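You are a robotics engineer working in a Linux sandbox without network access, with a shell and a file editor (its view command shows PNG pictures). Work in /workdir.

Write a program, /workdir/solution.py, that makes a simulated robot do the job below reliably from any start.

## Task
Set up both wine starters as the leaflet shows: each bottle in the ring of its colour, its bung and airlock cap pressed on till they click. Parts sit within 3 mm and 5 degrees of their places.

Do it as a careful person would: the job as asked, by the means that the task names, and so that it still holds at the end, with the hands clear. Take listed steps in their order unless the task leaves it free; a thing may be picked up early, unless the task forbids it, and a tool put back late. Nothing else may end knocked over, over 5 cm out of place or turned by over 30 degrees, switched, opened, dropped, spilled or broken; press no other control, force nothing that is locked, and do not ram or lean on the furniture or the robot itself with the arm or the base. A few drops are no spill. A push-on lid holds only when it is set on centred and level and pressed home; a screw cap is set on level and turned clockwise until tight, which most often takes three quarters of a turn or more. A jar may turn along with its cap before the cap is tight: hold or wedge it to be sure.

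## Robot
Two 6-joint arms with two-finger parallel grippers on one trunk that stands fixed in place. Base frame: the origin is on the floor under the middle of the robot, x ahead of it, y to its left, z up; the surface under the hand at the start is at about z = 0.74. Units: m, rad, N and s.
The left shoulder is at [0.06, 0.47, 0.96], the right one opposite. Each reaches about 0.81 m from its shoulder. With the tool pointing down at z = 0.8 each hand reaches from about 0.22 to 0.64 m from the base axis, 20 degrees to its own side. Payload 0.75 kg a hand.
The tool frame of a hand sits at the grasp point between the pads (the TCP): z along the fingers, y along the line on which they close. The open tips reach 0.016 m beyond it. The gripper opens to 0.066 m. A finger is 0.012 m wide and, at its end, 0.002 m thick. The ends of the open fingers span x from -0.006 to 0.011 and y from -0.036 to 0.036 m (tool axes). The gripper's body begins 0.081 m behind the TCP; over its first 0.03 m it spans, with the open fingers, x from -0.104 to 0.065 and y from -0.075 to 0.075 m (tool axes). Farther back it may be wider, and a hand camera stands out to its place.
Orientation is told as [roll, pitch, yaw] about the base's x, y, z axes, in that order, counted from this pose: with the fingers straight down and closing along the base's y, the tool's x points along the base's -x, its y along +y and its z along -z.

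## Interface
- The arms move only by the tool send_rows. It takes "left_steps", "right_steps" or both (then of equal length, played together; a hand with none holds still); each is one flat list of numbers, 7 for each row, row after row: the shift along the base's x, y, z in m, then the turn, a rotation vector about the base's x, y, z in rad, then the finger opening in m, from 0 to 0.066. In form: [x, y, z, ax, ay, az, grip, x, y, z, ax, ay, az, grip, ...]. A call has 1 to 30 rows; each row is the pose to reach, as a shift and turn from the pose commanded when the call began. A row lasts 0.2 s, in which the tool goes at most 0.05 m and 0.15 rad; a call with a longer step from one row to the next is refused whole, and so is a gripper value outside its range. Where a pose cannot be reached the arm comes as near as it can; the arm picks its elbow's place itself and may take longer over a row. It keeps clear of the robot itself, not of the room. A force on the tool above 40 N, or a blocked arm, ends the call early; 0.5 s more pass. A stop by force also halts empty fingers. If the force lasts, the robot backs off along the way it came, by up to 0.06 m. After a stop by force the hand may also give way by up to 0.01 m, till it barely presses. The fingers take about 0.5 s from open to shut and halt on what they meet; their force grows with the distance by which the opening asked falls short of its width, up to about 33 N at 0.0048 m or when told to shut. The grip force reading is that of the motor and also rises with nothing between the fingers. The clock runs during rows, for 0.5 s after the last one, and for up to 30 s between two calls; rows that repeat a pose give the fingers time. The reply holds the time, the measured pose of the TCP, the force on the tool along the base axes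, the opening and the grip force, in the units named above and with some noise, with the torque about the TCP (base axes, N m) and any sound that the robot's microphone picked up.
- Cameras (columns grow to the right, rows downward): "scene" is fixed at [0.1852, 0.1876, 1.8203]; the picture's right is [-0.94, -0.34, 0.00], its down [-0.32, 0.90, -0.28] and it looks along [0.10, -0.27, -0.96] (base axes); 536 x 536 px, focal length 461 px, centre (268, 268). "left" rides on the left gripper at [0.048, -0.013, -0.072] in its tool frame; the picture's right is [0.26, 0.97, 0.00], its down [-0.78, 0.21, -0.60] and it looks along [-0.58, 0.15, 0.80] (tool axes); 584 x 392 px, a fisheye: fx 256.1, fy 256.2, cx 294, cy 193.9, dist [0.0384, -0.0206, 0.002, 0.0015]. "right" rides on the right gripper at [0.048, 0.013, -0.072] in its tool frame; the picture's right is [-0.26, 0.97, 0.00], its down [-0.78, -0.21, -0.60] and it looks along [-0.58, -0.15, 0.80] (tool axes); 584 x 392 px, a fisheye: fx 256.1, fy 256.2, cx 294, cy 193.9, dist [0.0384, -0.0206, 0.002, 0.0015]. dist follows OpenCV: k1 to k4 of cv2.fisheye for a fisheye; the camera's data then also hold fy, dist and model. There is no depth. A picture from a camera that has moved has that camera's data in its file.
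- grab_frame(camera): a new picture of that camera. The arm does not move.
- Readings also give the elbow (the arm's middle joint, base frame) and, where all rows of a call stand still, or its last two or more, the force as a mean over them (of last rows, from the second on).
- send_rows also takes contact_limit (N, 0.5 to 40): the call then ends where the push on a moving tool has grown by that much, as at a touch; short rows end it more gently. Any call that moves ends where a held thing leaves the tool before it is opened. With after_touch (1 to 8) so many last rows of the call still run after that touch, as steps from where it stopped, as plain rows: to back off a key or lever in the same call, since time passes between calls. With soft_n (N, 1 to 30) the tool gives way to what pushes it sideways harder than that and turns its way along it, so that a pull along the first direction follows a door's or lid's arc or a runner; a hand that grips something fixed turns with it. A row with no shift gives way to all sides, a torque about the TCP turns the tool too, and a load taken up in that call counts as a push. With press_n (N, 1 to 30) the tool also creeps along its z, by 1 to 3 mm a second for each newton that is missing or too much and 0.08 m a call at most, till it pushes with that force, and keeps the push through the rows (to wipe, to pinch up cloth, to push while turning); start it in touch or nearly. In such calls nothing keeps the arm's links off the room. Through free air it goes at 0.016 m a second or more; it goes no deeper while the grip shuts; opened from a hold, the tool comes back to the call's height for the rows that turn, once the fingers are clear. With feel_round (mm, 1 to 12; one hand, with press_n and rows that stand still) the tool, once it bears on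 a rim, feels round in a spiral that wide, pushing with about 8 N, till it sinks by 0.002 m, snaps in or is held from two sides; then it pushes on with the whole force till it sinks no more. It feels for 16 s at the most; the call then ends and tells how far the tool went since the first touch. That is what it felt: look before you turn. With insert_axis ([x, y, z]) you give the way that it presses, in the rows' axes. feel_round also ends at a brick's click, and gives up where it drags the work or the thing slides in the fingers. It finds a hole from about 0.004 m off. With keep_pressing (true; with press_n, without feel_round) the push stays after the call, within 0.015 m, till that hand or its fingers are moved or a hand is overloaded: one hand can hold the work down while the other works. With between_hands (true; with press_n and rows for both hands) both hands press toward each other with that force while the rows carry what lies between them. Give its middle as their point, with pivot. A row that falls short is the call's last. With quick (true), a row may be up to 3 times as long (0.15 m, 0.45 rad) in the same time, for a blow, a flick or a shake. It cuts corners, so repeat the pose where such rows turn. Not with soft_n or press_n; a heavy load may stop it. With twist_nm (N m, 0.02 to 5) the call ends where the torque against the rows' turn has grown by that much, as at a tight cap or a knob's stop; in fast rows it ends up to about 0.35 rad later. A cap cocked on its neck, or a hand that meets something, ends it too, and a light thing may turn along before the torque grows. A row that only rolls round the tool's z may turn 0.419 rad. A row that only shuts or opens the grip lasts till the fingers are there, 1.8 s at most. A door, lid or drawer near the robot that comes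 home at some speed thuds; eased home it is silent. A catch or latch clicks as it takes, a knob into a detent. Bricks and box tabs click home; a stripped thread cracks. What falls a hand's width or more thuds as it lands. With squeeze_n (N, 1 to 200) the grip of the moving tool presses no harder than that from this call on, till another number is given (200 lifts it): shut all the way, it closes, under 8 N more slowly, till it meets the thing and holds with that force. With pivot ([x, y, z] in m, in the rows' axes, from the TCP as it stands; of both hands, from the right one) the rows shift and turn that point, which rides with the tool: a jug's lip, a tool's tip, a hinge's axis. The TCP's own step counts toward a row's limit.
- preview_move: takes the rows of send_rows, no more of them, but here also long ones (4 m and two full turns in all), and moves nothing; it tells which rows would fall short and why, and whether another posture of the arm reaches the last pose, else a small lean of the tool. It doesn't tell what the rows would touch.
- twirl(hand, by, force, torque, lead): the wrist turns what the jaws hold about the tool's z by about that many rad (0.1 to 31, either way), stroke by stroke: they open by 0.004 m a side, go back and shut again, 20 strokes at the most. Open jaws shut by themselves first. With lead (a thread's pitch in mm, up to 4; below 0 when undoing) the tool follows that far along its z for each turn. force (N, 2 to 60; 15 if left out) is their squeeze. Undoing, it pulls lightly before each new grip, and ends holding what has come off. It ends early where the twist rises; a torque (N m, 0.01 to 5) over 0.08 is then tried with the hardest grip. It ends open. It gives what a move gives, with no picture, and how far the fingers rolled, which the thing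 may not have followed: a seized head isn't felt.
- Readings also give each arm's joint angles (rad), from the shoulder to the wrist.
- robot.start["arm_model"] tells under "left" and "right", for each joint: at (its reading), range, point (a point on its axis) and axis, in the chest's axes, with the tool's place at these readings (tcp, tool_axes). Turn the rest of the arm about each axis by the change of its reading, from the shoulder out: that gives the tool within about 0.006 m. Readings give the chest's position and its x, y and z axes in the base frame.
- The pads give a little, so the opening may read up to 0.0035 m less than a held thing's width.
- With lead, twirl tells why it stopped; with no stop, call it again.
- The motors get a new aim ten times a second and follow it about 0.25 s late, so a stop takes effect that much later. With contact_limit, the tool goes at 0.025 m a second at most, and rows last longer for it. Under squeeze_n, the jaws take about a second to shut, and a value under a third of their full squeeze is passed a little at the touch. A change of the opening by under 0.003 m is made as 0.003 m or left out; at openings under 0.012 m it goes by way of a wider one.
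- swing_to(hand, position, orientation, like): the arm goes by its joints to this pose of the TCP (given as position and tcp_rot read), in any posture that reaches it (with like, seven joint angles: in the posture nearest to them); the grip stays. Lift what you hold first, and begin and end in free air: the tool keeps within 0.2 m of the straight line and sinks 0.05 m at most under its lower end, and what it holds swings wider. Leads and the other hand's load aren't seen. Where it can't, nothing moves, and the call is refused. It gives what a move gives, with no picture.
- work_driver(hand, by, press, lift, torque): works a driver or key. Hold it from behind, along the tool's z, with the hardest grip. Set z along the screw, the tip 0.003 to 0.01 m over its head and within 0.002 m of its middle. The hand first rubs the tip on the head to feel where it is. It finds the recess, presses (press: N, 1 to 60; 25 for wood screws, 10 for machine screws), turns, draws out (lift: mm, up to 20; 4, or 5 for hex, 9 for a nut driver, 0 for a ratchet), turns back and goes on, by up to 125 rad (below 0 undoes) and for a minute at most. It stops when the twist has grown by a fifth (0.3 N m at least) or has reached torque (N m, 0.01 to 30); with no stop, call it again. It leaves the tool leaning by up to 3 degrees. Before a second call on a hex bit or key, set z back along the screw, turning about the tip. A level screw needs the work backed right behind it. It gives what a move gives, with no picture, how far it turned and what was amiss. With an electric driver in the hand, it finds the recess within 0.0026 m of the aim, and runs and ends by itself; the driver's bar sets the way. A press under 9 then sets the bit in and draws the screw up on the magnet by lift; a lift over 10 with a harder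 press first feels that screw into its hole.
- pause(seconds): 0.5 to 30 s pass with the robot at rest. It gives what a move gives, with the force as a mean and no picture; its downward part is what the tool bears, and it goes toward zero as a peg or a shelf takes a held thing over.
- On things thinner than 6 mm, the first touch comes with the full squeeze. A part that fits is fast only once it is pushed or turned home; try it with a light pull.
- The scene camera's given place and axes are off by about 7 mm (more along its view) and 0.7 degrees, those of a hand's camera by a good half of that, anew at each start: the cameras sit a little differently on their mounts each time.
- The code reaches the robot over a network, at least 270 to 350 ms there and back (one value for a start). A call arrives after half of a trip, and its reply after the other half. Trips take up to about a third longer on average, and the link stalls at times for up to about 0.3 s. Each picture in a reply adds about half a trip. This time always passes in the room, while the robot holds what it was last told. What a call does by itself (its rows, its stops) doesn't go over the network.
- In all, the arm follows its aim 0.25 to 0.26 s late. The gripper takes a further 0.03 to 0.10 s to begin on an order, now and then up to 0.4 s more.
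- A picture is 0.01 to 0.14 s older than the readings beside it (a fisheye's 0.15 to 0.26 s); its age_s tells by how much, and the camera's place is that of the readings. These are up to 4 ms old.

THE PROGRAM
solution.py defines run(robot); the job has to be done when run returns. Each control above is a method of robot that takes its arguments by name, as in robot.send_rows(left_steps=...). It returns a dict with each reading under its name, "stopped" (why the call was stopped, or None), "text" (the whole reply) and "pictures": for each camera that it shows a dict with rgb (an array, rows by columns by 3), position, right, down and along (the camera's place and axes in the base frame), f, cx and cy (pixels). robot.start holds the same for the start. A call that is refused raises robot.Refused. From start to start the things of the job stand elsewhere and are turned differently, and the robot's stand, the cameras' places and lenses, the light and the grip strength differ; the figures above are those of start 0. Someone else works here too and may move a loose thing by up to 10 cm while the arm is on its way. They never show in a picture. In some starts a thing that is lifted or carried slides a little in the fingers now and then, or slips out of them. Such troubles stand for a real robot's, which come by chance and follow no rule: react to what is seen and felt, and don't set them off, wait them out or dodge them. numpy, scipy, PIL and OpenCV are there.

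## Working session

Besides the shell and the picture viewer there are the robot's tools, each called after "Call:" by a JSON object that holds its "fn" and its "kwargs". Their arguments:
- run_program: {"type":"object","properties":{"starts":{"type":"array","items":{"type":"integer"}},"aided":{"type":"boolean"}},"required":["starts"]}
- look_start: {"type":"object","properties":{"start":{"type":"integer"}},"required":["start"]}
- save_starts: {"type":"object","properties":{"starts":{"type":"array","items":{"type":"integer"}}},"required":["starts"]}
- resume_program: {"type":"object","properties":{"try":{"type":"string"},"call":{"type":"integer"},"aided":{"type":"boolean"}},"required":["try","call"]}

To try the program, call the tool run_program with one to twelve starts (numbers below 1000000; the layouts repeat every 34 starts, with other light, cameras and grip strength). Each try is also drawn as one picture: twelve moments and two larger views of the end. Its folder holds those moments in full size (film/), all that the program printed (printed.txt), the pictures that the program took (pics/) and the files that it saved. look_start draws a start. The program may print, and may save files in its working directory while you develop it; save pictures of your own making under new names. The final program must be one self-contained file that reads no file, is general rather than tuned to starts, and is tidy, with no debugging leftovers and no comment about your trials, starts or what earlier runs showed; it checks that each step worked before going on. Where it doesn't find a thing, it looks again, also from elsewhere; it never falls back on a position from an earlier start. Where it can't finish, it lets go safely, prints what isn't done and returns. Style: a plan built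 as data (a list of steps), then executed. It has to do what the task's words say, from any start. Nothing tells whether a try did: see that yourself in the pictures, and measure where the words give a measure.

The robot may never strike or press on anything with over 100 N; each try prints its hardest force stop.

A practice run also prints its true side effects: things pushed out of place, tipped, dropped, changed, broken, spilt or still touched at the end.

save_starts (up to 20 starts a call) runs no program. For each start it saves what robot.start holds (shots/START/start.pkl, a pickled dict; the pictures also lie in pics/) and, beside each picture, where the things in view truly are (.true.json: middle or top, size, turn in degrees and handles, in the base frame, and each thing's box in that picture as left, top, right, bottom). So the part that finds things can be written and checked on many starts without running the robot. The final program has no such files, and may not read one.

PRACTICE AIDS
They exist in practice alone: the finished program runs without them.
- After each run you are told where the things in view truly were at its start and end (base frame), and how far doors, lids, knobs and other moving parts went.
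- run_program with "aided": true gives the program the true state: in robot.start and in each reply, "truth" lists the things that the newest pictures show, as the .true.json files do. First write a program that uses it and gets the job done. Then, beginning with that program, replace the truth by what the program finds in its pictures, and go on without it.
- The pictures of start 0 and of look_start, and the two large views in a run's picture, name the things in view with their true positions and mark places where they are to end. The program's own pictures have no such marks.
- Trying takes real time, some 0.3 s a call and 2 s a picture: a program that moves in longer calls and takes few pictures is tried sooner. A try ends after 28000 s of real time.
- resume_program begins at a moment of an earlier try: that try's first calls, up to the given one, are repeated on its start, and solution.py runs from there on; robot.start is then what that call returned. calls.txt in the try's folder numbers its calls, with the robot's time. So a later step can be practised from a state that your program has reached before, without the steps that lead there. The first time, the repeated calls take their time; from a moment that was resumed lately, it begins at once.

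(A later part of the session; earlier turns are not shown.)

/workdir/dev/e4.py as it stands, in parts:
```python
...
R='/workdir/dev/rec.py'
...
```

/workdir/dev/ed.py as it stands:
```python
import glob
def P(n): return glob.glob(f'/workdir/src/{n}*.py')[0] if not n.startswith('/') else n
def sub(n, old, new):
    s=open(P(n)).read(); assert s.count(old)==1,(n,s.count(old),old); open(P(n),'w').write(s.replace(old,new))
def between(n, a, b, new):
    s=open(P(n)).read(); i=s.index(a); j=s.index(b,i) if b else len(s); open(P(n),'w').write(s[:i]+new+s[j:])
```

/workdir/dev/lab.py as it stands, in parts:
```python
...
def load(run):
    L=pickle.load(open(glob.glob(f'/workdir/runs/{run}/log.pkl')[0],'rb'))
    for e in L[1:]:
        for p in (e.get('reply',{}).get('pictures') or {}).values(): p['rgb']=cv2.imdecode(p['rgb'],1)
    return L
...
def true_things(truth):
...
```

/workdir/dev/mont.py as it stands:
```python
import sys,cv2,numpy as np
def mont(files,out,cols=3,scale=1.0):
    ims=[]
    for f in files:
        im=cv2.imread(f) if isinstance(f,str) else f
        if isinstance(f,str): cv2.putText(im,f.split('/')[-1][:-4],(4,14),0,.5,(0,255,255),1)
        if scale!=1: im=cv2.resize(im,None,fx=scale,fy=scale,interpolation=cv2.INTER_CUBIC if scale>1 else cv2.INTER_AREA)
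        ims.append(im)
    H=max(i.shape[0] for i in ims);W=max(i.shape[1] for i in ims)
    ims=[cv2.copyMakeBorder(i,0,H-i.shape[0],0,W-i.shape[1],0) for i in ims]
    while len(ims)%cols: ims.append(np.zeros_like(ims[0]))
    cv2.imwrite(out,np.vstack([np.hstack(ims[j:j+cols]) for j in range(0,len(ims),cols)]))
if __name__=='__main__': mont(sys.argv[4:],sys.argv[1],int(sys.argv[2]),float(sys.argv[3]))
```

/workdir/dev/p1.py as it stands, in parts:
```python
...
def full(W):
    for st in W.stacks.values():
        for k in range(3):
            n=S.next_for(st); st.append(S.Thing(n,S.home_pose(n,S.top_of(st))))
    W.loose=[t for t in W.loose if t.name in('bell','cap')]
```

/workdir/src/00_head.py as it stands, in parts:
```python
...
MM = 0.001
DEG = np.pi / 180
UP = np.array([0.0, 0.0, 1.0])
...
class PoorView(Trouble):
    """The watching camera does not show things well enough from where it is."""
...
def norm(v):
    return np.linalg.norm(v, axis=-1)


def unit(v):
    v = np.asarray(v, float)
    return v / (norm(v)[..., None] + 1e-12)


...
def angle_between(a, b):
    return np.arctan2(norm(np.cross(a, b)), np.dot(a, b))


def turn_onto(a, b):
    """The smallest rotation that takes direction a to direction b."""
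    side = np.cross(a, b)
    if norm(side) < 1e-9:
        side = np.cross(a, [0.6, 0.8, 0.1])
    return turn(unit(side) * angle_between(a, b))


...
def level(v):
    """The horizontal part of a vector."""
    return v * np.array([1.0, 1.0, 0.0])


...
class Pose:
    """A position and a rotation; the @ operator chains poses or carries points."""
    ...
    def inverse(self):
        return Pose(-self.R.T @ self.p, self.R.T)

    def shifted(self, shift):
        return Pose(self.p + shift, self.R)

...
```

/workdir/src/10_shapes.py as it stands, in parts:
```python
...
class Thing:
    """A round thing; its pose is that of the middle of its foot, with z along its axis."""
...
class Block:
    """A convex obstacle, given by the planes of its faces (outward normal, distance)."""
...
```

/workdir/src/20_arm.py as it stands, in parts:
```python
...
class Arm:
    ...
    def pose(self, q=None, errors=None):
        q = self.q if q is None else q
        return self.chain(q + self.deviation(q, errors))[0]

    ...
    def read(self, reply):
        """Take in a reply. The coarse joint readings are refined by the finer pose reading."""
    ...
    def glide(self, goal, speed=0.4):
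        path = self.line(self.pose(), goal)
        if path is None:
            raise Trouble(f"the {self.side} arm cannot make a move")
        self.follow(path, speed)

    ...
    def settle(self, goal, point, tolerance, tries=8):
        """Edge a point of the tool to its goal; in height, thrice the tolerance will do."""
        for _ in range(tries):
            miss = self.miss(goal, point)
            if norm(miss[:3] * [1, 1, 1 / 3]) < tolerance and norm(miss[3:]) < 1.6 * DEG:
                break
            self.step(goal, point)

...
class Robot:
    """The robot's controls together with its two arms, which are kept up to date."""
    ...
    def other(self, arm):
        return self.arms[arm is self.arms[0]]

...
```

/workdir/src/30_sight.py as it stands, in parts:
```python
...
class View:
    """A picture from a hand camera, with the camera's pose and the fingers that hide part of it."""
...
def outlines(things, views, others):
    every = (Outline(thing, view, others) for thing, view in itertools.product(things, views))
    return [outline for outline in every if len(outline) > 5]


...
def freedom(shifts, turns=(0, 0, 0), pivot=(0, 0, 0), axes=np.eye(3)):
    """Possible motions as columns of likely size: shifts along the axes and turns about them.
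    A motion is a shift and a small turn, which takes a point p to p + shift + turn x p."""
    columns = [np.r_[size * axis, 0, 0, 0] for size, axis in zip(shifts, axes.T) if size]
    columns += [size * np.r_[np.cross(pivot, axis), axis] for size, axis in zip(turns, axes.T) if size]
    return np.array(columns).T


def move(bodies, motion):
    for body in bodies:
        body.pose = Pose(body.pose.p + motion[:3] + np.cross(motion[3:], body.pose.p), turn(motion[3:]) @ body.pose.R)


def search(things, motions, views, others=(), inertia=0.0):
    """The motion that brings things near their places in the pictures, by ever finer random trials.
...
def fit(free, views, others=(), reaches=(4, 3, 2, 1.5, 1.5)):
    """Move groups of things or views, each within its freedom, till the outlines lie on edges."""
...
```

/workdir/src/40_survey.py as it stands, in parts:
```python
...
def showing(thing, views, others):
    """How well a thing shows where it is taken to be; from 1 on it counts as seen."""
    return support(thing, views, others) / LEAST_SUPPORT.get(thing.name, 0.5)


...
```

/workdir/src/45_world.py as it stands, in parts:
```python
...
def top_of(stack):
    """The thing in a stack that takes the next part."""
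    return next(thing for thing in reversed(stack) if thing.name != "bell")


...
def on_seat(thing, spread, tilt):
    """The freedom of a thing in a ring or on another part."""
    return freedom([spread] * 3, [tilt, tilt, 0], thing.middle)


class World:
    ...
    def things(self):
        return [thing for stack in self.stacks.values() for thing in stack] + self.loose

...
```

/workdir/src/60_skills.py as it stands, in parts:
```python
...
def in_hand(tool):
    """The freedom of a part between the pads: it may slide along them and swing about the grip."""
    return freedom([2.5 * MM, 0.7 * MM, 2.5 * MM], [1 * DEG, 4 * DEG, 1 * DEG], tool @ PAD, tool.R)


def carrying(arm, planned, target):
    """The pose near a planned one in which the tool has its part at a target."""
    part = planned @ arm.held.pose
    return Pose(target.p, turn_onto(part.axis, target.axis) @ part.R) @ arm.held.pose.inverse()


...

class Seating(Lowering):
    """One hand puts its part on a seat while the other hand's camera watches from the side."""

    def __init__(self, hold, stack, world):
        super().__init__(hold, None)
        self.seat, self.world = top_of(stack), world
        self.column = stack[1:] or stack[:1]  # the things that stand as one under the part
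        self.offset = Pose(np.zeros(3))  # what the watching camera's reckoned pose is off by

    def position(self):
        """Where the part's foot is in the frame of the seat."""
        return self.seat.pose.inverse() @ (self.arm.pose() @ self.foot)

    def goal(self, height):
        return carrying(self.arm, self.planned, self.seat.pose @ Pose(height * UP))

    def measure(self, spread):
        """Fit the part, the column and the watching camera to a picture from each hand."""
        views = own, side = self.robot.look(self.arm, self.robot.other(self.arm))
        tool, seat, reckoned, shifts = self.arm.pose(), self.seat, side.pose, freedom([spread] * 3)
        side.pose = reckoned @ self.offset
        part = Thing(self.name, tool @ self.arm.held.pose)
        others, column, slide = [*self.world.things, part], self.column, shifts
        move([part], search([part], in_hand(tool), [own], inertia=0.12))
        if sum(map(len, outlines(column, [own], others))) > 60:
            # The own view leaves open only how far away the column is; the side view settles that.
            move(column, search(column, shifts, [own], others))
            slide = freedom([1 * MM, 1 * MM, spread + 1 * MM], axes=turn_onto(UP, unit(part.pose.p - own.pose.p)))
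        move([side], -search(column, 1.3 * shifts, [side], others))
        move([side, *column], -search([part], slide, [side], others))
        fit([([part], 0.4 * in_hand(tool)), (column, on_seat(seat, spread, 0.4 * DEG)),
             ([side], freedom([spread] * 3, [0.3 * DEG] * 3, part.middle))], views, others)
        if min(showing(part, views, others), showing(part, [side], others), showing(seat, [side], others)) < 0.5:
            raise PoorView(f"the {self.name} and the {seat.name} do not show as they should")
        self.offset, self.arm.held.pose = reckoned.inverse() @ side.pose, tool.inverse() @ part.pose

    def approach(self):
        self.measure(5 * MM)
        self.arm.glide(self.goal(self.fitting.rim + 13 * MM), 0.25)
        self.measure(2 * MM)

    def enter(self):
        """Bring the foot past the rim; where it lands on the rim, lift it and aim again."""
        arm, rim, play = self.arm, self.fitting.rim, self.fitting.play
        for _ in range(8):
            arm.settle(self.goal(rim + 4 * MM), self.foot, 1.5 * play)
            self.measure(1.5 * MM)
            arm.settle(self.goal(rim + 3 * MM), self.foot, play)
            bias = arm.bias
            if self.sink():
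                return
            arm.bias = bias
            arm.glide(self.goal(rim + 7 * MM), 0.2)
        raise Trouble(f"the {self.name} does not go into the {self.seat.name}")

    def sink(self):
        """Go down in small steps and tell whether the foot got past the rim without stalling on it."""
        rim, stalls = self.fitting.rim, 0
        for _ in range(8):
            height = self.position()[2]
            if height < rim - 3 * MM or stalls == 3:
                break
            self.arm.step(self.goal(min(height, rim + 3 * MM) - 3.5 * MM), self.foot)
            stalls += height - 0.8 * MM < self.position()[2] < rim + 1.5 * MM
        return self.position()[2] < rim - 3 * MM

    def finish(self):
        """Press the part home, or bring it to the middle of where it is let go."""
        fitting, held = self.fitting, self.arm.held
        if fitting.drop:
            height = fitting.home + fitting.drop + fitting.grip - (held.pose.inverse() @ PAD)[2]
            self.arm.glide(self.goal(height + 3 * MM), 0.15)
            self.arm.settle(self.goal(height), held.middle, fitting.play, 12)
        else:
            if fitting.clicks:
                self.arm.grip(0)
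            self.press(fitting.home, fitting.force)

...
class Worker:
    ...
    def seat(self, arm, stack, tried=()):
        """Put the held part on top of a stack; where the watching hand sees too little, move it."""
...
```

```bash
cd /workdir/dev; cat play.py fv.py; cat lab.py | head -60
```

```text
def _play(controls):
    w = Worker(controls); w.survey(); stack = w.world.stacks['purple']; rnd = np.random.default_rng(1)
    for name in ('plum bottle', 'bung', 'airlock', 'bell'):
        while stack[-1].name != name: w.advance(name, stack)
    bell = stack.pop(); part = stack.pop(); w.world.loose.append(part)
    ob = w.world.obstacles(part, *stack[-2:]); ch = best_move(w.arms, part, part.pose, (ob, ob), True, w.whim)
    arm = ch.pick.arm; w.pick(ch.pick, part)
    side = np.sign(arm.shoulder[1]); place = np.array([0.40, side * 0.30, 1.0]); h = arm.heading(place)
    base = Pose(place, tool_axes(h, angle_between(-ch.pick.tool.axis, UP)))
    w.travel(arm, arm.solve(base)); base = arm.pose()
    for az in (0, 90, 180, 270, 45, 135):
        ax = about_z(h + az * DEG)[:, 0]
        for ang in (60, 50, 40, 30):
            g = base.turned(turn(ax * ang * DEG), base.p)
            if arm.line(base, g): break
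        else: continue
        arm.glide(g, 0.5); 
        for k in range(3): arm.glide(g.shifted(0.02 * UP), 1.0); arm.glide(g, 1.0)
        arm.glide(base, 0.25); D = []
        for k in range(12):
            arm.glide(base.shifted(rnd.uniform(-4, 4, 3) * MM), 0.1); w.robot.look(arm)
            T = _LOG[-1]['reply']['truth']; p = arm.pose().p
            a, b = ([t for t in T if t['name'] == n and norm(np.subtract(t['centre'], p)) < .06] for n in ('airlock', 'airlock bell'))
            if a and b: D.append(np.r_[np.subtract(b[0]['centre'], a[0]['centre']) * 1e3, a[0]['tilt'], b[0]['tilt']])
        if D: _say('PLAY', az, ang, len(D), np.mean(D, 0), f'r {norm(np.mean(D, 0)[:2]):.2f}', np.std(D, 0), 'axis', (arm.pose() @ arm.held.pose).axis * 11)
_run = _play
"""fv.py run fit-numbers... : overlays of recorded fits"""
from lab import *
class A: pass
def rebuild(L,i):
    F=L[0]['fits'][i]; mk=lambda t:S.Thing(t[0],S.Pose(t[1],t[2])); T=list(map(mk,F['things'])); O=list(map(mk,F['others'])); V=[]
    for idx,p,R,fb,bal in F['views']:
        e=L[idx]; pic=e['reply']['pictures'][e['kw']['camera']]
        if pic['rgb'].ndim<3: pic['rgb']=cv2.imdecode(pic['rgb'],1)
        v=S.View.__new__(S.View); v.arm=A(); v.arm.balance=bal; v.focal=np.array([pic['f'],pic['fy']]); v.centre=np.array([pic['cx'],pic['cy']]); v.lens=np.r_[pic['dist'][::-1],1]
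        v.raw=pic['rgb']; v.rgb=cv2.GaussianBlur(np.asarray(pic['rgb'],np.float32)/255,(0,0),.7); v.pose=S.Pose(p,R); v.fingers=[S.Block(S.Pose(a,b),c) for a,b,c in fb]; v.truth=e['reply'].get('truth'); v.index=idx; V.append(v)
    return T,O,V
def rawload(run): return pickle.load(open(glob.glob(f'/workdir/runs/{run}*/log.pkl')[0],'rb'))
def tile(v,T,O,size=400,plain=False,zoom=1.):
    pts=np.vstack([t.pose@t.surface for t in T]); px=v.project(pts); ok=v.covers(px); 
    if ok.sum()>3: px=px[ok]
    c=(px.max(0)+px.min(0))/2; half=int(max((px.max(0)-px.min(0)).max()/2/zoom+12,25)); z=size/(2*half)
    ray=v.rays(c[None])[0]
    im=draw(v,[] if plain else T,O+T,z=z,crop=v.pose.p+.1*ray,half=half); im=cv2.resize(im,(size,size))
    if v.pose.R[2,1]>0: im=np.ascontiguousarray(im[::-1,::-1])
    return im
if __name__=='__main__':
    L=rawload(sys.argv[1]); ims=[]
    for a in sys.argv[2:]:
        plain='p' in a; top='t' in a; i=int(a.strip('pt')); T,O,V=rebuild(L,i)
        for v in V:
            im=tile(v,T,O,plain=plain) if not top else None
            if top:
                im=tile(v,T[:1],O+T[1:],plain=plain,zoom=.6) if plain else None
                if im is None:
                    pts=T[0].pose.p; half=int(np.clip(0.045/S.norm(pts-v.pose.p)*256,25,150)); im=cv2.resize(draw(v,T,O+T,z=200/half,crop=pts,half=half),(400,400))
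                    if v.pose.R[2,1]>0: im=np.ascontiguousarray(im[::-1,::-1])
            cv2.putText(im,f'{a} #{v.index}',(4,16),0,.55,(255,255,0),1); ims.append(im)
    n=4 if len(ims)>6 else min(3,len(ims)); ims+=[0*ims[0]]*(-len(ims)%n)
    cv2.imwrite('/workdir/v/m.png',np.vstack([np.hstack(ims[i:i+n]) for i in range(0,len(ims),n)]))
"""offline access to recorded runs"""
import sys,pickle,glob,numpy as np,cv2,time
sys.path.insert(0,'/workdir/dev')
from mont import mont
np.set_printoptions(precision=2,suppress=True,linewidth=200)
import types
S=types.ModuleType('S'); sys.modules['S']=S
for f in sorted(glob.glob('/workdir/src/*.py')): exec(compile(open(f).read(),f,'exec'),S.__dict__)
def load(run):
    L=pickle.load(open(glob.glob(f'/workdir/runs/{run}/log.pkl')[0],'rb'))
    for e in L[1:]:
        for p in (e.get('reply',{}).get('pictures') or {}).values(): p['rgb']=cv2.imdecode(p['rgb'],1)
    return L
class Fake:
    class Refused(Exception): pass
    def __init__(s,L): s.start=L[0]['reply']
def views(run):
    L=load(run); robot=S.Robot(Fake(L)); V=[]; truth={}
    for i,e in enumerate(L):
        r=e.get('reply') or {}
        if 'left_position' in r: robot.take_in(r)
        for t in r.get('truth') or []:
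            if not any(u['name']==t['name'] and np.linalg.norm(np.subtract(u['centre'],t['centre']))<.01 for u in truth.values()): truth[len(truth)]=t
        if e['name']=='grab_frame' and e['kw']['camera'] in('left','right'):
            c=e['kw']['camera']; a=robot.arms[c=='right']; v=S.View(r['pictures'][c],a); v.index=i; v.truth=r.get('truth'); v.raw=r['pictures'][c]['rgb']; V.append(v)
    return robot,V,list(truth.values()),L
def bgr(v): return np.ascontiguousarray(v.raw[:,:,::-1])
SURVEYS=['012_start25','012_start3']+[f'013_start{i}' for i in(0,6,7,8,20,23,29,31)]
def draw(v,things,others=(),z=3,crop=None,half=60,gain=1.):
    """overlay of outlines; crop around a 3-D point"""
    im=np.clip(v.raw[:,:,::-1]*v.arm.balance[::-1]*gain,0,255).astype(np.uint8); o=np.zeros(2)
    if crop is not None:
        c=v.project(np.array(crop,float)); o=np.round(c-half); im=cv2.getRectSubPix(im,(2*half,2*half),tuple(map(float,o+half-.5)))
    im=cv2.resize(im,None,fx=z,fy=z,interpolation=cv2.INTER_CUBIC)
    for t in things:
        O=S.Outline(t,v,others)
        if not len(O): continue
        w,g=O.edges(1.5)
        for p,a,b in zip(O.pixels,w,g):
            cv2.circle(im,tuple(np.round(((p-o+.5)*z-.5)*16).astype(int)),int(16*max(1,z/3)),(0,255,0) if b>.3 and abs(a)<1.1 else (255,0,255),-1,cv2.LINE_AA,4)
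    return im
def true_things(truth):
    out=[]
    for t in truth:
        n={'bored bung':'bung','airlock':'airlock','airlock bell':'bell','airlock cap':'cap','plum starter bottle':'plum bottle','apple starter bottle':'apple bottle'}.get(t['name']); c=np.array(t['centre'])
        if n:
            th=S.Thing(n,S.Pose(c)); th.pose=S.Pose(c-[0,0,th.height/2]); th.tilt=t['tilt']; out.append(th)
        if t['name']=='bottle board':
            a=np.radians(t['yaw']); d=np.array([np.cos(a),np.sin(a),0])*.07; c=np.r_[c[:2],.754]+np.array([-np.sin(a),np.cos(a),0])*.004
            out+=[S.Thing('purple ring',S.Pose(c-d)),S.Thing('yellow ring',S.Pose(c+d))]
    return out
def calibrated(run):
    robot,V,truth,L=views(run); T=true_things(truth)
    for a,(e,p,R,b) in zip(robot.arms,pickle.load(open(f'/workdir/dev/c_{run}.pkl','rb'))): a.errors=e; a.mount=S.Pose(p,R); a.balance=b
    for v in V: v.place()
    return robot,V,T,truth
```

```bash
cd /workdir; cp -r src src_bak4; cd dev; cat > rp.py <<'E'
"""rp.py srcdir run: replay a recorded run and save the state before each measure"""
import sys,pickle,glob,numpy as np,cv2,types,copy
S=types.ModuleType('S'); sys.modules['S']=S
for f in sorted(glob.glob(f'/workdir/{sys.argv[1]}/*.py')): exec(compile(open(f).read(),f,'exec'),S.__dict__)
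class End(BaseException): pass
class Replay:
    class Refused(Exception): pass
    def __init__(s,L): s.L=L; s.i=0; s.start=L[0]['reply']
    def __getattr__(s,name):
        def call(**kw):
            s.i+=1
            if s.i>=len(s.L): raise End()
            e=s.L[s.i]
            if e['name']!=name: print('diverged',s.i,name,e['name']); raise End()
            if 'refused' in e: raise s.Refused(e['refused'])
            r=dict(e['reply'])
            if r.get('pictures'): r['pictures']={c:dict(p,rgb=cv2.imdecode(p['rgb'],1)) for c,p in r['pictures'].items()}
            return r
        return call
pl=lambda t:(t.name,t.pose.p.copy(),t.pose.R.copy())
for run in sys.argv[2:]:
    L=pickle.load(open(glob.glob(f'/workdir/runs/{run}/log.pkl')[0],'rb')); R=Replay(L); OUT=[]; S.TRIES=6
    m0=S.Seating.measure; look0=S.Robot.look; last=[None]
    def look(r,*a):
        V=look0(r,*a); last[0]=[(L[R.i-len(V)+1+k]['reply']['pictures'][v.arm.side],v.pose.p.copy(),v.pose.R.copy(),[(b.pose.p,b.pose.R,b.faces) for b in v.fingers],v.arm.balance) for k,v in enumerate(V)]; return V
    def measure(s,spread):
        d=dict(run=run,spread=spread,held=pl(s.arm.held),things=[pl(t) for t in s.world.things],column=[s.world.things.index(t) for t in s.column],seat=s.world.things.index(s.seat),offset=(s.offset.p,s.offset.R),key=id(s))
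        try: m0(s,spread)
        finally:
            t=s.arm.pose(); d.update(tool=(t.p,t.R),views=last[0],index=R.i,truth=[t for e in L[R.i-1:R.i+1] for t in e['reply'].get('truth') or []]); OUT.append(d); KEEP.append(s)
    KEEP=[]; S.Seating.measure=measure; S.Robot.look=look
    try: S.run(R)
    except End: pass
    S.Seating.measure=m0; S.Robot.look=look0
    pickle.dump(OUT,open(f'/workdir/dev/m_{run}.pkl','wb')); print(run,len(OUT),R.i,len(L),flush=True)
E
(OMP_NUM_THREADS=1 python3 rp.py src_bak4 027_start18 027_start23 027_start15 027_start17 027_start20 027_start21 027_start32 027_start25 > /tmp/a.txt 2>&1 &  OMP_NUM_THREADS=1 python3 rp.py src_bak3 024_start3 024_start4 024_start6 024_start7 024_start9 024_start11 024_start12 024_start13 > /tmp/b.txt 2>&1; wait); cat /tmp/a.txt /tmp/b.txt | cut -c1-150
```

```text
Still running in the background as job /tmp/bash_jobs.1000/3b1b4dd4aa43 (pid 8892).
```

```bash
cat /tmp/bash_jobs.1000/3b1b4dd4aa43/stdout; cd /workdir/dev; cat > me.py <<'E'
"""evaluate Seating.measure of the present src on recorded seatings"""
from lab import *
import itertools
class A: pass
TN = {'bung': 'bored bung', 'airlock': 'airlock', 'bell': 'airlock bell', 'cap': 'airlock cap', 'plum bottle': 'plum starter bottle', 'apple bottle': 'apple starter bottle'}
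mk=lambda t:S.Thing(t[0],S.Pose(t[1],t[2]))
def view(rec):
    pic,p,R,fb,bal=rec; rgb=cv2.imdecode(pic['rgb'],1)
    v=S.View.__new__(S.View); v.arm=A(); v.arm.balance=bal; v.focal=np.array([pic['f'],pic['fy']]); v.centre=np.array([pic['cx'],pic['cy']]); v.lens=np.r_[pic['dist'][::-1],1]
    v.raw=rgb; v.rgb=cv2.GaussianBlur(np.asarray(rgb,np.float32)/255,(0,0),.7); v.pose=S.Pose(p,R); v.fingers=[S.Block(S.Pose(a,b),c) for a,b,c in fb]; v.index=0; return v
def true(th,T):
    if 'ring' in th.name:
        c=[t.middle for t in true_things([t for t in T if t['name']=='bottle board']) if t.name==th.name]
    else: c=[np.array(t['centre']) for t in T if t['name']==TN[th.name]]
    c=[x for x in c if S.norm(x-th.middle)<.035]
    return min(c,key=lambda x:S.norm(x-th.middle)) if c else None
def seatings(pat='*'):
    for f in sorted(glob.glob(f'/workdir/dev/m_{pat}.pkl')):
        for k,g in itertools.groupby(pickle.load(open(f,'rb')),key=lambda d:d['key']): yield list(g)
def chain(G,n=3,kick=None):
    d=G[0]; s=S.Seating.__new__(S.Seating); T=list(map(mk,d['things'])); s.world=A(); s.world.things=T; s.column=[T[i] for i in d['column']]; s.seat=T[d['seat']]; s.offset=S.Pose(*d['offset'])
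    s.arm=A(); s.arm.held=mk(d['held']); s.name=s.arm.held.name; s.robot=A(); s.robot.other=lambda a:None; s.sighted=False; out=[]
    if kick is not None:
        for t in s.column: t.pose=t.pose.shifted(kick)
    for d in G[:n]:
        V=[view(r) for r in d['views']]; s.robot.look=lambda *a:V; s.arm.pose=lambda d=d:S.Pose(*d['tool'])
        try: s.measure(d['spread']); ok=True
        except S.PoorView: ok=False
        part=S.Thing(s.name,s.arm.pose()@s.arm.held.pose); a,b=true(part,d['truth']),true(s.seat,d['truth'])
        err=((part.middle-s.seat.middle)-(a-b))*1e3 if a is not None and b is not None else np.full(3,np.nan)
        out.append((err,ok,S.showing(s.seat,V[:1],T+[part]),V,part,s))
        if not ok: break
    return out
if __name__=='__main__':
    import collections; R=collections.defaultdict(list); rnd=np.random.default_rng(0); K=float(sys.argv[3]) if len(sys.argv)>3 else 0
    for G in seatings(sys.argv[1]):
        name=G[0]['held'][0].split()[-1]
        if sys.argv[2]!='all' and name not in sys.argv[2]: continue
        pitch=round(np.degrees(np.arccos(-G[0]['held'][2][2,2]))); o=chain(G,kick=S.unit(rnd.normal(size=3))*K*1e-3)
        e=[np.hypot(*x[0][:2]) for x in o]; R[name].append(e[-1])
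        if e[-1]>2.2 or not o[-1][1] or (name=='airlock' and pitch>50): print(G[0]['run'],G[0]['index'],name,pitch,np.round(e,1),'own',np.round([x[2] for x in o],1),'' if o[-1][1] else 'POOR')
    for n,e in R.items(): print(n,len(e),np.nanmedian(e).round(2),np.nanmean(e).round(2),np.nanmax(e).round(1))
E
time OMP_NUM_THREADS=1 python3 me.py '*' all
```

```text
Trouble with the bung at the yellow ring: the bung is not where it was
Trouble with the airlock at the purple ring: the airlock does not go into the bung
Trouble with the airlock at the yellow ring: the right arm was stopped in row 9 (right hand): the held thing left the tool; the commanded pose is now 
Both wine starters are set up.
027_start18 40 935 936
Trouble with the bung at the purple ring: the bung is not where it was
Trouble with the airlock at the purple ring: the airlock does not go into the bung
Both wine starters are set up.
027_start23 40 958 959
Both wine starters are set up.
027_start15 30 670 671
Both wine starters are set up.
027_start17 30 623 624
Both wine starters are set up.
027_start20 30 618 619
Both wine starters are set up.
027_start21 30 661 662
Trouble with the bell at the yellow ring: the bell is not where it was
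Both wine starters are set up.
027_start32 30 700 701
Trouble with the airlock at the yellow ring: the airlock does not sit right on the bung
Trouble with the airlock at the yellow ring: no airlock is in sight and in reach
Trouble with the airlock at the yellow ring: no airlock is in sight and in reach
Trouble with the airlock at the yellow ring: no airlock is in sight and in reach
Trouble with the airlock at the yellow ring: no airlock is in sight and in reach
Trouble with the airlock at the yellow ring: no airlock is in sight and in reach
Not done: airlock at the yellow ring; bell at the purple ring; bell at the yellow ring; cap at the purple ring; cap at the yellow ring
027_start25 24 960 961
Both wine starters are set up.
024_start3 30 616 617
Both wine starters are set up.
024_start4 35 663 664
Both wine starters are set up.
024_start6 30 624 625
Both wine starters are set up.
024_start7 30 619 620
Both wine starters are set up.
024_start9 30 584 585
Both wine starters are set up.
024_start11 30 604 605
Both wine starters are set up.
024_start12 30 672 673
Trouble with the airlock at the purple ring: the airlock and the bung do not show as they should
Trouble with the cap at the purple ring: the cap and the airlock do not show as they should
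Both wine starters are set up.
024_start13 37 823 824
024_start11 78 bottle 44 [2.5 2.5 2.6] own [0. 0. 0.] 
024_start11 128 bottle 27 [3.9 4.1 4.2] own [0. 0. 0.] 
024_start12 136 bottle 44 [3.8 3.5 4.1] own [0. 0. 0.] 
024_start12 382 airlock 53 [0.4 0.4 0.7] own [2.  1.7 1.8] 
024_start13 133 bottle 44 [4.8 4.5 4.7] own [0. 0. 0.] 
024_start13 299 airlock 46 [5.7 5.4 2.9] own [0.1 0.5 0.6] 
024_start13 419 airlock 53 [1.2 1.6 0.3] own [1.6 1.3 1.7] 
024_start13 639 cap 35 [0.4 1.1 1.2] own [1.6 1.6 2.2] POOR
024_start3 80 bottle 64 [4.8 8.8 8.3] own [0. 0. 0.] 
024_start4 131 bottle 44 [3.5 4.8 4.3] own [0. 0. 0.] 
024_start4 295 airlock 57 [5.7 3.6 1.3] own [0.  0.2 1.3] 
024_start6 80 bottle 64 [4.9 5.  2.9] own [0. 0. 0.] 
024_start6 128 bottle 27 [3.  3.2 2.3] own [0. 0. 0.] 
024_start7 81 bottle 36 [5.2 5.3 5.1] own [0. 0. 0.] 
024_start9 79 bottle 54 [5.3 5.3 5.9] own [0. 0. 0.] 
027_start15 114 bottle 36 [3.4 3.9 4. ] own [0. 0. 0.] 
027_start15 165 bottle 26 [5.2 4.9 4.7] own [0. 0. 0.] 
027_start17 80 bottle 26 [5.1 9.4 3.1] own [0.  0.  0.2] 
027_start17 136 bottle 54 [4.  4.4 5.3] own [0. 0. 0.] 
027_start18 131 bottle 27 [3.6 3.7 3.5] own [0. 0. 0.] 
027_start18 354 airlock 56 [15.6 15.8 15.7] own [0.1 0.1 0. ] 
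027_start18 684 airlock 56 [0.6 0.8 0.7] own [1.  1.4 1. ] 
027_start21 80 bottle 35 [4.3 9.4 8.6] own [0. 0. 0.] 
027_start21 166 bottle 44 [6.1 6.  5.8] own [0. 0. 0.] 
027_start23 131 bottle 35 [5.6 5.6 5.7] own [0. 0. 0.] 
027_start23 357 airlock 56 [17.5 18.6 18.9] own [0. 0. 0.] 
027_start23 566 airlock 54 [0.5 0.6 0.3] own [2.  1.6 1.8] 
027_start23 625 airlock 65 [1.2 0.3 0.5] own [1.8 1.7 1.8] 
027_start25 331 airlock 27 [1.9 1.6 2.6] own [1.1 0.9 0.8] 
027_start25 390 airlock 58 [8.8 8.5 9. ] own [0.1 0.2 0.2] 
bottle 32 2.78 3.14 8.6
bung 32 0.8 0.82 1.5
airlock 35 1.18 2.37 18.9
bell 30 0.66 0.74 1.5
cap 31 0.79 0.87 1.7
real	2m15.915s
user	2m6.362s
sys	0m3.719s
```

```bash
cd /workdir/dev; python3 - <<'E'
from ed import *
between('60','class Seating(Lowering):','    def sink(self):','''class Seating(Lowering):
    """One hand puts its part on a seat while the other hand's camera watches from the side."""

    def __init__(self, hold, stack, world):
        super().__init__(hold, None)
        self.seat, self.world = top_of(stack), world
        self.column = stack[1:] or stack[:1]  # the things that stand as one under the part
        self.doubt = np.eye(3) * (5 * MM) ** 2  # the covariance of the seat's place, counted from the hand
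        self.offset = Pose(np.zeros(3))  # what the watching camera's reckoned pose is off by

    @property
    def sure(self):
        return np.trace(self.doubt) < (4.5 * MM) ** 2

    def position(self):
        """Where the part's foot is in the frame of the seat."""
        return self.seat.pose.inverse() @ (self.arm.pose() @ self.foot)

    def goal(self, height):
        return carrying(self.arm, self.planned, self.seat.pose @ Pose(height * UP))

    def crosswise(self, view):
        """Those shifts of the seat that a view can tell, as a freedom, and the doubt that it leaves."""
        across = turn_onto(UP, self.seat.pose @ (self.seat.height * UP) - view.pose.p)[:, :2]
        shifts = self.doubt @ across @ np.linalg.inv(np.linalg.cholesky(across.T @ self.doubt @ across)).T
        return np.pad(shifts, [(0, 3), (0, 0)]), self.doubt - shifts @ shifts.T + np.eye(3) * (1.2 * MM) ** 2

    def measure(self, spread):
        """Fit the part, the column and the watching camera, which may be off by a spread,
        to a picture from each hand."""
        views = own, side = self.robot.look(self.arm, self.robot.other(self.arm))
        tool, seat, column, reckoned = self.arm.pose(), self.seat, self.column, side.pose
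        side.pose = reckoned @ self.offset
        part = Thing(self.name, tool @ self.arm.held.pose)
        others = [*self.world.things, part]
        move([part], search([part], in_hand(tool), [own], inertia=0.12))
        shifts, doubt = self.crosswise(own)
        shift = search(column, shifts, [own], others)
        move(column, shift)
        shown = max(showing(thing, [own], others) for thing in column)
        if shown > 0.8 and sum(map(len, outlines(column, [own], others))) > 60:
            self.doubt = doubt
        else:
            move(column, -shift)
        move([side], -search(column, freedom([1.3 * spread] * 3), [side], others))
        shifts, self.doubt = self.crosswise(side)
        move([side, *column], -search([part], shifts, [side], others))
        fit([([part], 0.4 * in_hand(tool)), (column, on_seat(seat, 1.5 * MM, 0.4 * DEG)),
             ([side], freedom([spread] * 3, [0.3 * DEG] * 3, part.middle))], views, others)
        if min(showing(part, views, others), showing(part, [side], others), showing(seat, [side], others)) < 0.5:
            raise PoorView(f"the {self.name} and the {seat.name} do not show as they should")
        self.offset, self.arm.held.pose = reckoned.inverse() @ side.pose, tool.inverse() @ part.pose

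    def enter(self):
        """Bring the foot past the rim; where it lands on the rim, lift it and aim again."""
        arm, rim, play = self.arm, self.fitting.rim, self.fitting.play
        arm.glide(self.goal(rim + 13 * MM), 0.25)
        self.measure(2 * MM)
        for _ in range(3):
            arm.settle(self.goal(rim + 4 * MM), self.foot, 1.5 * play)
            self.measure(1.5 * MM)
            arm.settle(self.goal(rim + 3 * MM), self.foot, play)
            bias = arm.bias
            if self.sink():
                return
            arm.bias = bias
            arm.glide(self.goal(rim + 7 * MM), 0.2)
        raise PoorView(f"the {self.name} does not go into the {self.seat.name}")

''')
sub('/workdir/dev/me.py',"s.sighted=False;","s.doubt=np.eye(3)*25e-6;")
sub('/workdir/dev/me.py',"V,part,s))","V,part,s,s.sure))")
sub('/workdir/dev/me.py',"'' if o[-1][1] else 'POOR')","[int(x[-1]) for x in o],'' if o[-1][1] else 'POOR')")
sub('/workdir/dev/me.py',"if e[-1]>2.2 or","if e[-1]>2.2 or not o[0][-1] or")
E
(OMP_NUM_THREADS=1 python3 me.py '024*' all > /tmp/a.txt & OMP_NUM_THREADS=1 python3 me.py '027*' all > /tmp/b.txt; wait); cat /tmp/a.txt /tmp/b.txt
```

```text
024_start11 78 bottle 44 [2.  2.4 3.1] own [0. 0. 0.] [0, 0, 0] 
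024_start11 128 bottle 27 [2.1 3.4 4.3] own [0. 0. 0.] [0, 0, 0] 
024_start12 79 bottle 28 [2.7 2.4 1.6] own [0.  0.  0.2] [0, 0, 0] 
024_start12 136 bottle 44 [2.5 3.2 4.4] own [0. 0. 0.] [0, 0, 0] 
024_start12 298 airlock 38 [6.4 1.  0.9] own [0.2 1.5 1.6] [0, 1, 1] 
024_start12 382 airlock 53 [0.4 0.5 0.8] own [2.  1.7 1.8] [0, 0, 1] 
024_start13 78 bottle 18 [0.5 1.1 1.3] own [1.9 1.8 1.9] [0, 0, 0] 
024_start13 133 bottle 44 [3.7 4.4 5. ] own [0. 0. 0.] [0, 0, 0] 
024_start13 299 airlock 46 [9.6 3.5] own [0.1 1.8] [0, 1] POOR
024_start13 419 airlock 53 [1.1 0.9 0.3] own [1.6 1.4 1.7] [0, 1, 1] 
024_start3 80 bottle 64 [3.8 4.  5. ] own [0. 0. 0.] [0, 0, 0] 
024_start3 127 bottle 28 [1.2 1.2 1.7] own [0.  0.4 0.9] [0, 0, 0] 
024_start4 81 bottle 18 [2.5 1.6 1.6] own [0.6 1.6 1.9] [0, 0, 0] 
024_start4 131 bottle 44 [3.1 4.7 4.3] own [0. 0. 0.] [0, 0, 0] 
024_start4 295 airlock 57 [3.  0.9 1.6] own [0.  1.4 1.4] [0, 0, 0] 
024_start6 80 bottle 64 [4.5 4.9 3.5] own [0. 0. 0.] [0, 0, 0] 
024_start6 128 bottle 27 [2.6 3.2 2.3] own [0. 0. 0.] [0, 0, 0] 
024_start7 81 bottle 36 [4.  4.9 5.2] own [0. 0. 0.] [0, 0, 0] 
024_start7 131 bottle 18 [1.5 0.9 1.1] own [1.2 1.3 1.2] [0, 0, 0] 
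024_start9 79 bottle 54 [4.1 4.9 5.9] own [0. 0. 0.] [0, 0, 0] 
024_start9 135 bottle 27 [1.2 0.8 1. ] own [0.7 1.1 1.6] [0, 0, 0] 
024_start9 290 airlock 45 [1.4 1.6 1.2] own [1.6 1.7 1.7] [0, 0, 1] 
bottle 16 3.27 3.21 5.9
bung 16 0.84 0.85 1.5
airlock 17 1.27 1.35 3.5
bell 16 0.69 0.74 1.9
cap 17 0.62 0.72 1.6
027_start15 114 bottle 36 [1.9 3.4 4. ] own [0. 0. 0.] [0, 0, 0] 
027_start15 165 bottle 26 [3.8 4.6 4.9] own [0. 0. 0.] [0, 0, 0] 
027_start17 80 bottle 26 [4.1 3.3 2.4] own [0.  0.1 0.7] [0, 0, 0] 
027_start17 136 bottle 54 [3.3 4.3 5.5] own [0. 0. 0.] [0, 0, 0] 
027_start17 355 airlock 38 [0.9 1.6 0.9] own [1.3 1.2 1.2] [0, 1, 1] 
027_start18 81 bottle 19 [1.2 1.6 0.9] own [1.  1.7 2. ] [0, 0, 0] 
027_start18 131 bottle 27 [2.9 3.5 3.6] own [0. 0. 0.] [0, 0, 0] 
027_start18 354 airlock 56 [1.2 0.9 1. ] own [1.8 2.  1.5] [0, 0, 0] 
027_start18 684 airlock 56 [0.9 1.  0.8] own [0.9 1.5 1.1] [0, 0, 1] 
027_start20 80 bottle 19 [0.7 1.  1. ] own [2.  1.7 1.7] [0, 0, 0] 
027_start20 130 bottle 18 [0.5 0.7 0.6] own [1.9 1.8 1.9] [0, 0, 0] 
027_start20 303 airlock 45 [0.6 1.  0.4] own [1.  1.2 1.1] [0, 0, 0] 
027_start21 80 bottle 35 [3.6 4.6 4. ] own [0. 0. 0.] [0, 0, 0] 
027_start21 166 bottle 44 [3.7 5.3 5.7] own [0. 0. 0.] [0, 0, 0] 
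027_start21 404 airlock 45 [1.  1.2 0.9] own [1.5 1.4 1.6] [0, 0, 1] 
027_start23 80 bottle 19 [0.7 0.9 1.7] own [1.4 1.7 1.5] [0, 0, 0] 
027_start23 131 bottle 35 [3.8 5.1 6. ] own [0. 0. 0.] [0, 0, 0] 
027_start23 357 airlock 56 [4.9 2.3 1. ] own [1.5 0.9 0.8] [0, 0, 0] 
027_start23 566 airlock 54 [0.4 0.6 0.3] own [2.  1.6 1.8] [0, 1, 1] 
027_start23 625 airlock 65 [1.2 0.3 0.5] own [1.8 1.7 1.8] [1, 1, 1] 
027_start25 83 bottle 16 [0.9 0.7 0.3] own [1.9 1.5 1.8] [0, 0, 1] 
027_start25 135 bottle 18 [0.5 0.7 0.7] own [1.9 1.8 1.6] [0, 0, 0] 
027_start25 331 airlock 27 [1.9 1.6 2.5] own [0.9 0.9 0.7] [1, 1, 1] 
027_start25 390 airlock 58 [3.2 0.6 0.5] own [0.  1.8 1.2] [0, 0, 0] 
027_start32 81 bottle 27 [2.8 1.4 1.4] own [0.5 0.8 1.6] [0, 0, 0] 
027_start32 159 bottle 19 [0.4 0.5 0.5] own [1.4 1.5 1.6] [0, 0, 0] 
bottle 16 2.05 2.69 6.0
bung 16 0.82 0.8 1.5
airlock 18 0.97 1.07 2.5
bell 14 0.64 0.77 1.5
cap 14 0.85 0.93 1.7
```

```bash
cd /workdir/dev; cat > me2.py <<'E'
from me import *
for G in seatings('*'):
    if 'bottle' not in G[0]['held'][0]: continue
    o=chain(G); out=[]
    d=G[0]; part=S.Thing(d['held'][0],S.Pose(*d['tool'])@S.Pose(*d['held'][1:])); seat=mk(d['things'][d['seat']]); a,b=true(part,d['truth']),true(seat,d['truth'])
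    e0=((part.middle-seat.middle)-(a-b))*1e3
    V=o[0][3]; s=seat.middle-V[1].pose.p; u=S.unit(S.level(s)); w=np.cross(S.UP,u)
    f=lambda e:np.round([e@u,e@w,e[2]],1)
    print(d['run'],d['held'][0][:4],f'dip{np.degrees(S.angle_between(s,u)):.0f} d{S.norm(s)*100:.0f} own{o[-1][2]:.1f}',f(e0),*(f(x[0]) for x in o))
E
OMP_NUM_THREADS=1 python3 me2.py
```

```text
024_start11 plum dip42 d24 own0.0 [-0.2  2.9 -1.5] [ 1.7  0.9 -2.2] [ 2.4  0.5 -2.9] [ 2.9  1.1 -3.1]
024_start11 appl dip33 d24 own0.0 [-2.8  1.7 -2.2] [ 2.1  0.4 -2.4] [ 3.4  0.2 -3.6] [ 4.3  0.2 -4.2]
024_start12 plum dip34 d20 own0.2 [ 0.7  2.3 -0.3] [ 2.7  0.4 -2.7] [ 2.2  0.8 -2.5] [ 1.4  0.9 -3.1]
024_start12 appl dip33 d24 own0.0 [-1.   2.3 -1.7] [ 2.4  0.5 -2.7] [ 3.2  0.6 -3.2] [ 4.3  0.9 -4.3]
024_start13 plum dip32 d24 own1.9 [ 1.1 -0.3 -1.3] [ 0.3 -0.4 -1.4] [ 0.6 -0.9 -1.2] [ 0.4 -1.2 -1.7]
024_start13 appl dip32 d24 own0.0 [ 0.5  0.1 -2.4] [ 3.7  0.4 -3.2] [ 4.3  0.8 -3.3] [ 4.9  1.2 -4.1]
024_start3 plum dip33 d24 own0.0 [ 0.5 -1.6 -2.8] [ 3.7 -0.6 -2.8] [ 4.  -0.4 -4.1] [ 4.9 -1.2 -3.6]
024_start3 appl dip34 d24 own0.9 [-1.1 -1.2 -1.8] [-0.8 -0.9  0.1] [-0.3 -1.1  0.3] [ 0.6 -1.7  0.2]
024_start4 plum dip35 d20 own1.9 [ 1.8 -0.9 -0.4] [ 2.  -1.5 -2.1] [ 1.1 -1.2 -1.3] [ 0.6 -1.5 -1.8]
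024_start4 appl dip36 d20 own0.0 [ 1.5  3.  -0.4] [ 2.5  1.7 -2.8] [ 4.1  2.4 -3.4] [ 3.3  2.7 -3. ]
024_start6 plum dip34 d20 own0.0 [ 2.2  0.5 -2.4] [ 4.5 -0.  -2.3] [ 4.9  0.3 -2.1] [ 3.4  0.7 -2.2]
024_start6 appl dip36 d20 own0.0 [ 0.8  1.8 -0.8] [ 2.4  0.8 -1.9] [ 3.2 -0.2 -1.9] [ 2.3  0.2 -2.8]
024_start7 plum dip33 d24 own0.0 [ 1.   1.1 -0.7] [ 4.  -0.3 -3.7] [ 4.8 -0.8 -3.9] [ 5.1 -0.6 -3.7]
024_start7 appl dip33 d24 own1.2 [ 1.3 -2.1  1.3] [ 0.9  1.1 -2.1] [ 0.8  0.5 -1.4] [ 0.4  1.  -1.4]
024_start9 plum dip32 d24 own0.0 [ 0.2 -0.9 -3.2] [ 4.1  0.5 -2.8] [ 4.9  0.1 -3.4] [ 5.9  0.4 -3.5]
024_start9 appl dip33 d24 own1.6 [-1.  -0.7 -0.5] [ 1.2  0.3 -1.4] [ 0.8 -0.2 -0.9] [ 0.8  0.5 -1.3]
027_start15 plum dip33 d24 own0.0 [-1.3 -1.5 -1.6] [ 1.9  0.2 -1.9] [ 3.4 -0.  -2.7] [ 3.9  0.4 -2.8]
027_start15 appl dip33 d24 own0.0 [ 2.1  4.  -0.5] [ 3.7 -0.6 -2.8] [ 4.6  0.2 -4. ] [ 4.8  0.7 -4.4]
027_start17 plum dip33 d24 own0.7 [2.4 0.4 0.6] [ 4.1  0.3 -2.7] [ 3.3  0.2 -2. ] [ 2.4  0.3 -2.4]
027_start17 appl dip33 d24 own0.0 [ 1.8  0.9 -2. ] [ 3.2  0.7 -3.1] [ 4.1  1.3 -3. ] [ 5.2  1.6 -3.8]
027_start18 plum dip35 d20 own2.0 [1.1 2.3 0.8] [ 0.9  0.9 -1.3] [ 1.   1.3 -1.4] [ 0.3  0.8 -3.2]
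027_start18 appl dip35 d20 own0.0 [1.1 1.  0.9] [ 2.8 -0.8 -2.7] [ 3.5  0.2 -3.2] [ 3.6 -0.2 -3.7]
027_start20 plum dip35 d20 own1.7 [0.4 2.2 0.1] [-0.5  0.5 -0.8] [-1.  -0.2  0.1] [-1.   0.1 -0. ]
027_start20 appl dip35 d20 own1.9 [ 0.7  1.1 -0.7] [-0.3 -0.4 -1. ] [-0.7 -0.2 -0.8] [-0.5 -0.4 -1.2]
027_start21 plum dip33 d24 own0.0 [ 2.   1.7 -1. ] [ 3.5  0.4 -2.9] [ 4.5  0.7 -3. ] [ 3.9  0.5 -3.1]
027_start21 appl dip31 d29 own0.0 [ 0.9 -6.5 -1.6] [ 3.7 -0.5 -3.1] [ 5.3 -0.3 -4.5] [ 5.6 -0.8 -4.1]
027_start23 plum dip33 d24 own1.5 [ 1.2  0.4 -0.8] [ 0.6 -0.4 -1.9] [ 0.4 -0.8 -1.1] [ 0.3 -1.7 -1.2]
027_start23 appl dip33 d24 own0.0 [ 1.8  1.7 -1.9] [ 3.8  0.5 -4.5] [ 5.1  0.5 -4. ] [ 6.   0.5 -5.3]
027_start25 plum dip34 d24 own1.8 [0.5 1.2 0.3] [-0.1 -0.9 -1.5] [ 0.6 -0.3 -1. ] [-0.3  0.1 -1.4]
027_start25 appl dip34 d24 own1.6 [ 1.7 -0.3 -1.6] [ 0.5  0.1 -2. ] [ 0.3  0.6 -1.4] [ 0.  -0.7 -1.4]
027_start32 plum dip35 d20 own1.6 [ 1.7  0.2 -1.3] [ 2.8 -0.4 -2.1] [ 1.4  0.  -1.8] [ 1.2 -0.7 -2.4]
027_start32 appl dip43 d29 own1.6 [-0.3 -4.6  0.3] [-0.3  0.3 -1.2] [-0.5 -0.  -1. ] [ 0.3  0.4 -0.6]
```

```bash
cd /workdir/dev; python3 - <<'E'
from ed import *
between('60','    @property\n    def sure(self):','    def position(self):\n        """Where the part\'s foot is in the frame','')
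between('60','    def crosswise(self, view):','    def enter(self):','''    def across(self, view):
        """Two directions across a view's line of sight to the seat."""
        return turn_onto(UP, self.seat.pose @ (self.seat.height * UP) - view.pose.p)[:, :2]

    def crosswise(self, view):
        """Those shifts of the seat that a view can tell, and the doubt that it leaves."""
        across = self.across(view)
        shifts = self.doubt @ across @ np.linalg.inv(np.linalg.cholesky(across.T @ self.doubt @ across)).T
        return shifting(shifts), self.doubt - shifts @ shifts.T + np.eye(3) * (1.2 * MM) ** 2

    def sight_column(self, view, others):
        """Move the column to where a view shows it, if it does so."""
        shifts, doubt = self.crosswise(view)
        shift = search(self.column, shifts, [view], others)
        move(self.column, shift)
        shown = max(showing(thing, [view], others) for thing in self.column)
        if shown > 0.8 and sum(map(len, outlines(self.column, [view], others))) > 60:
            self.doubt = doubt
            return True
        move(self.column, -shift)
        return False

    def measure(self, spread):
        """Fit the part, the column and the watching camera, which may be off by a spread,
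        to a picture from each hand."""
        views = own, side = self.robot.look(self.arm, self.robot.other(self.arm))
        tool, seat, column, reckoned = self.arm.pose(), self.seat, self.column, side.pose
        side.pose = reckoned @ self.offset
        part = Thing(self.name, tool @ self.arm.held.pose)
        others = [*self.world.things, part]
        move([part], search([part], in_hand(tool), [own], inertia=0.12))
        telling = views if self.sight_column(own, others) else [side]
        move([side], -search(column, freedom([1.3 * spread] * 3), [side], others))
        shifts, self.doubt = self.crosswise(side)
        move([side, *column], -search([part], shifts, [side], others))
        standing = [shifting(1.2 * MM * self.across(view)) for view in telling] + [on_seat(seat, 0, 0.4 * DEG)]
        fit([([part], 0.4 * in_hand(tool)), (column, np.hstack(standing)),
             ([side], freedom([spread] * 3, [0.3 * DEG] * 3, part.middle))], views, others)
        if min(showing(part, views, others), showing(part, [side], others), showing(seat, [side], others)) < 0.5:
            raise PoorView(f"the {self.name} and the {seat.name} do not show as they should")
        self.offset, self.arm.held.pose = reckoned.inverse() @ side.pose, tool.inverse() @ part.pose

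''')
sub('60',"        standing = [shifting","        sway = [shifting"); sub('60',"np.hstack(standing)","np.hstack(sway)")
sub('30','def move(bodies, motion):','''def shifting(shifts):
    """The freedom to make the shifts that are given as columns."""
    return np.pad(shifts, [(0, 3), (0, 0)])


def move(bodies, motion):''')
sub('/workdir/dev/me.py',"V,part,s,s.sure))","V,part,s))")
sub('/workdir/dev/me.py',"[int(x[-1]) for x in o],","")
sub('/workdir/dev/me.py',"if e[-1]>2.2 or not o[0][-1] or","if e[-1]>2.2 or")
E
(OMP_NUM_THREADS=1 python3 me.py '024*' all > /tmp/a.txt & OMP_NUM_THREADS=1 python3 me.py '027*' all > /tmp/b.txt; wait); cat /tmp/a.txt /tmp/b.txt
```

```text
024_start12 382 airlock 53 [1.  0.7 0.8] own [0.9 0.8 1.8] 
024_start13 419 airlock 53 [2.  2.1 0.5] own [1.5 1.3 1.6] 
024_start4 131 bottle 44 [1.8 2.8 2.7] own [0. 0. 0.] 
024_start4 295 airlock 57 [1.8 1.9 2.2] own [0.  1.  1.4] 
024_start9 79 bottle 54 [1.6 1.6 2.4] own [0. 0. 0.] 
bottle 16 1.22 1.34 2.7
bung 16 0.83 0.84 1.5
airlock 17 1.17 1.23 2.2
bell 16 0.69 0.72 1.6
cap 17 0.59 0.72 1.6
027_start17 136 bottle 54 [1.8 2.2 2.6] own [0. 0. 0.] 
027_start18 354 airlock 56 [2.  1.9 2.6] own [1.6 1.3 0.7] 
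027_start18 684 airlock 56 [0.6 0.7 0.9] own [1.  1.4 1.1] 
027_start20 303 airlock 45 [2.8 2.3 3. ] own [0.4 0.2 0.2] 
027_start23 357 airlock 56 [4.8 2.7 1.1] own [0.5 0.9 0.2] 
027_start23 566 airlock 54 [0.4 0.7 0.3] own [0.6 1.6 1.8] 
027_start23 625 airlock 65 [1.2 0.3 0.5] own [1.8 1.7 1.8] 
027_start25 331 airlock 27 [1.8 1.5 2.5] own [0.8 0.9 0.7] 
027_start25 390 airlock 58 [1.2 1.  1. ] own [0.  1.3 0.9] 
bottle 16 1.15 1.12 2.6
bung 16 0.83 0.79 1.5
airlock 18 1.07 1.34 3.0
bell 14 0.71 0.79 1.5
cap 14 0.85 0.93 1.7
```

```bash
cd /workdir/dev; python3 - <<'E'
from ed import *
between('60','    def sight_column(self, view, others):','    def measure(self, spread):','''    def sight_column(self, view, others):
        """Move the column to where a view shows it, if it does so."""
        shifts, doubt = self.crosswise(view)
        shift = search(self.column, shifts, [view], others)
        move(self.column, shift)
        if max(showing(thing, [view], others) for thing in self.column) > 0.8:
            self.doubt = doubt
        else:
            move(self.column, -shift)

''')
sub('60',"        telling = views if self.sight_column(own, others) else [side]\n","        self.sight_column(own, others)\n")
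sub('60',"        sway = [shifting(1.2 * MM * self.across(view)) for view in telling] + [on_seat(seat, 0, 0.4 * DEG)]\n","        sway = [shifting(1.5 * MM * self.across(view)) for view in views if outlines(column, [view], others)]\n")
sub('60',"(column, np.hstack(sway)),","(column, np.hstack([*sway, on_seat(seat, 0, 0.4 * DEG)])),")
E
(OMP_NUM_THREADS=1 python3 me.py '024*' all > /tmp/a.txt & OMP_NUM_THREADS=1 python3 me.py '027*' all > /tmp/b.txt; wait); cat /tmp/a.txt /tmp/b.txt
```

```text
024_start12 382 airlock 53 [0.4 0.5 0.8] own [2.  1.7 1.8] 
024_start13 419 airlock 53 [1.2 0.4 0.4] own [1.6 1.4 1.6] 
024_start4 131 bottle 44 [1.8 2.7 2.6] own [0. 0. 0.] 
024_start4 295 airlock 57 [1.8 1.2 1.5] own [0.  1.4 1.4] 
024_start7 81 bottle 36 [1.1 3.5 4. ] own [0. 0. 0.] 
024_start9 79 bottle 54 [1.6 1.6 2.4] own [0. 0. 0.] 
bottle 16 1.34 1.57 4.0
bung 16 0.83 0.84 1.5
airlock 17 1.27 1.21 2.1
bell 16 0.68 0.73 1.7
cap 17 0.63 0.71 1.6
027_start17 136 bottle 54 [1.8 2.2 2.6] own [0. 0. 0.] 
027_start18 354 airlock 56 [1.1 0.9 1. ] own [1.8 2.  1.5] 
027_start18 684 airlock 56 [0.8 1.  0.8] own [0.9 1.5 1.1] 
027_start21 80 bottle 35 [1.7 1.6 2.4] own [0.  0.  0.2] 
027_start23 357 airlock 56 [1.7 1.  1.9] own [0.7 0.6 0.7] 
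027_start23 566 airlock 54 [0.5 0.6 0.3] own [2.  1.6 1.8] 
027_start23 625 airlock 65 [1.2 0.3 0.5] own [1.8 1.7 1.8] 
027_start25 331 airlock 27 [1.9 1.6 2.5] own [0.8 0.9 0.8] 
027_start25 390 airlock 58 [3.  0.6 0.6] own [0.1 2.  1.2] 
bottle 16 1.36 1.33 2.6
bung 16 0.81 0.79 1.5
airlock 18 1.01 1.14 2.5
bell 14 0.66 0.77 1.4
cap 14 0.85 0.95 1.7
```

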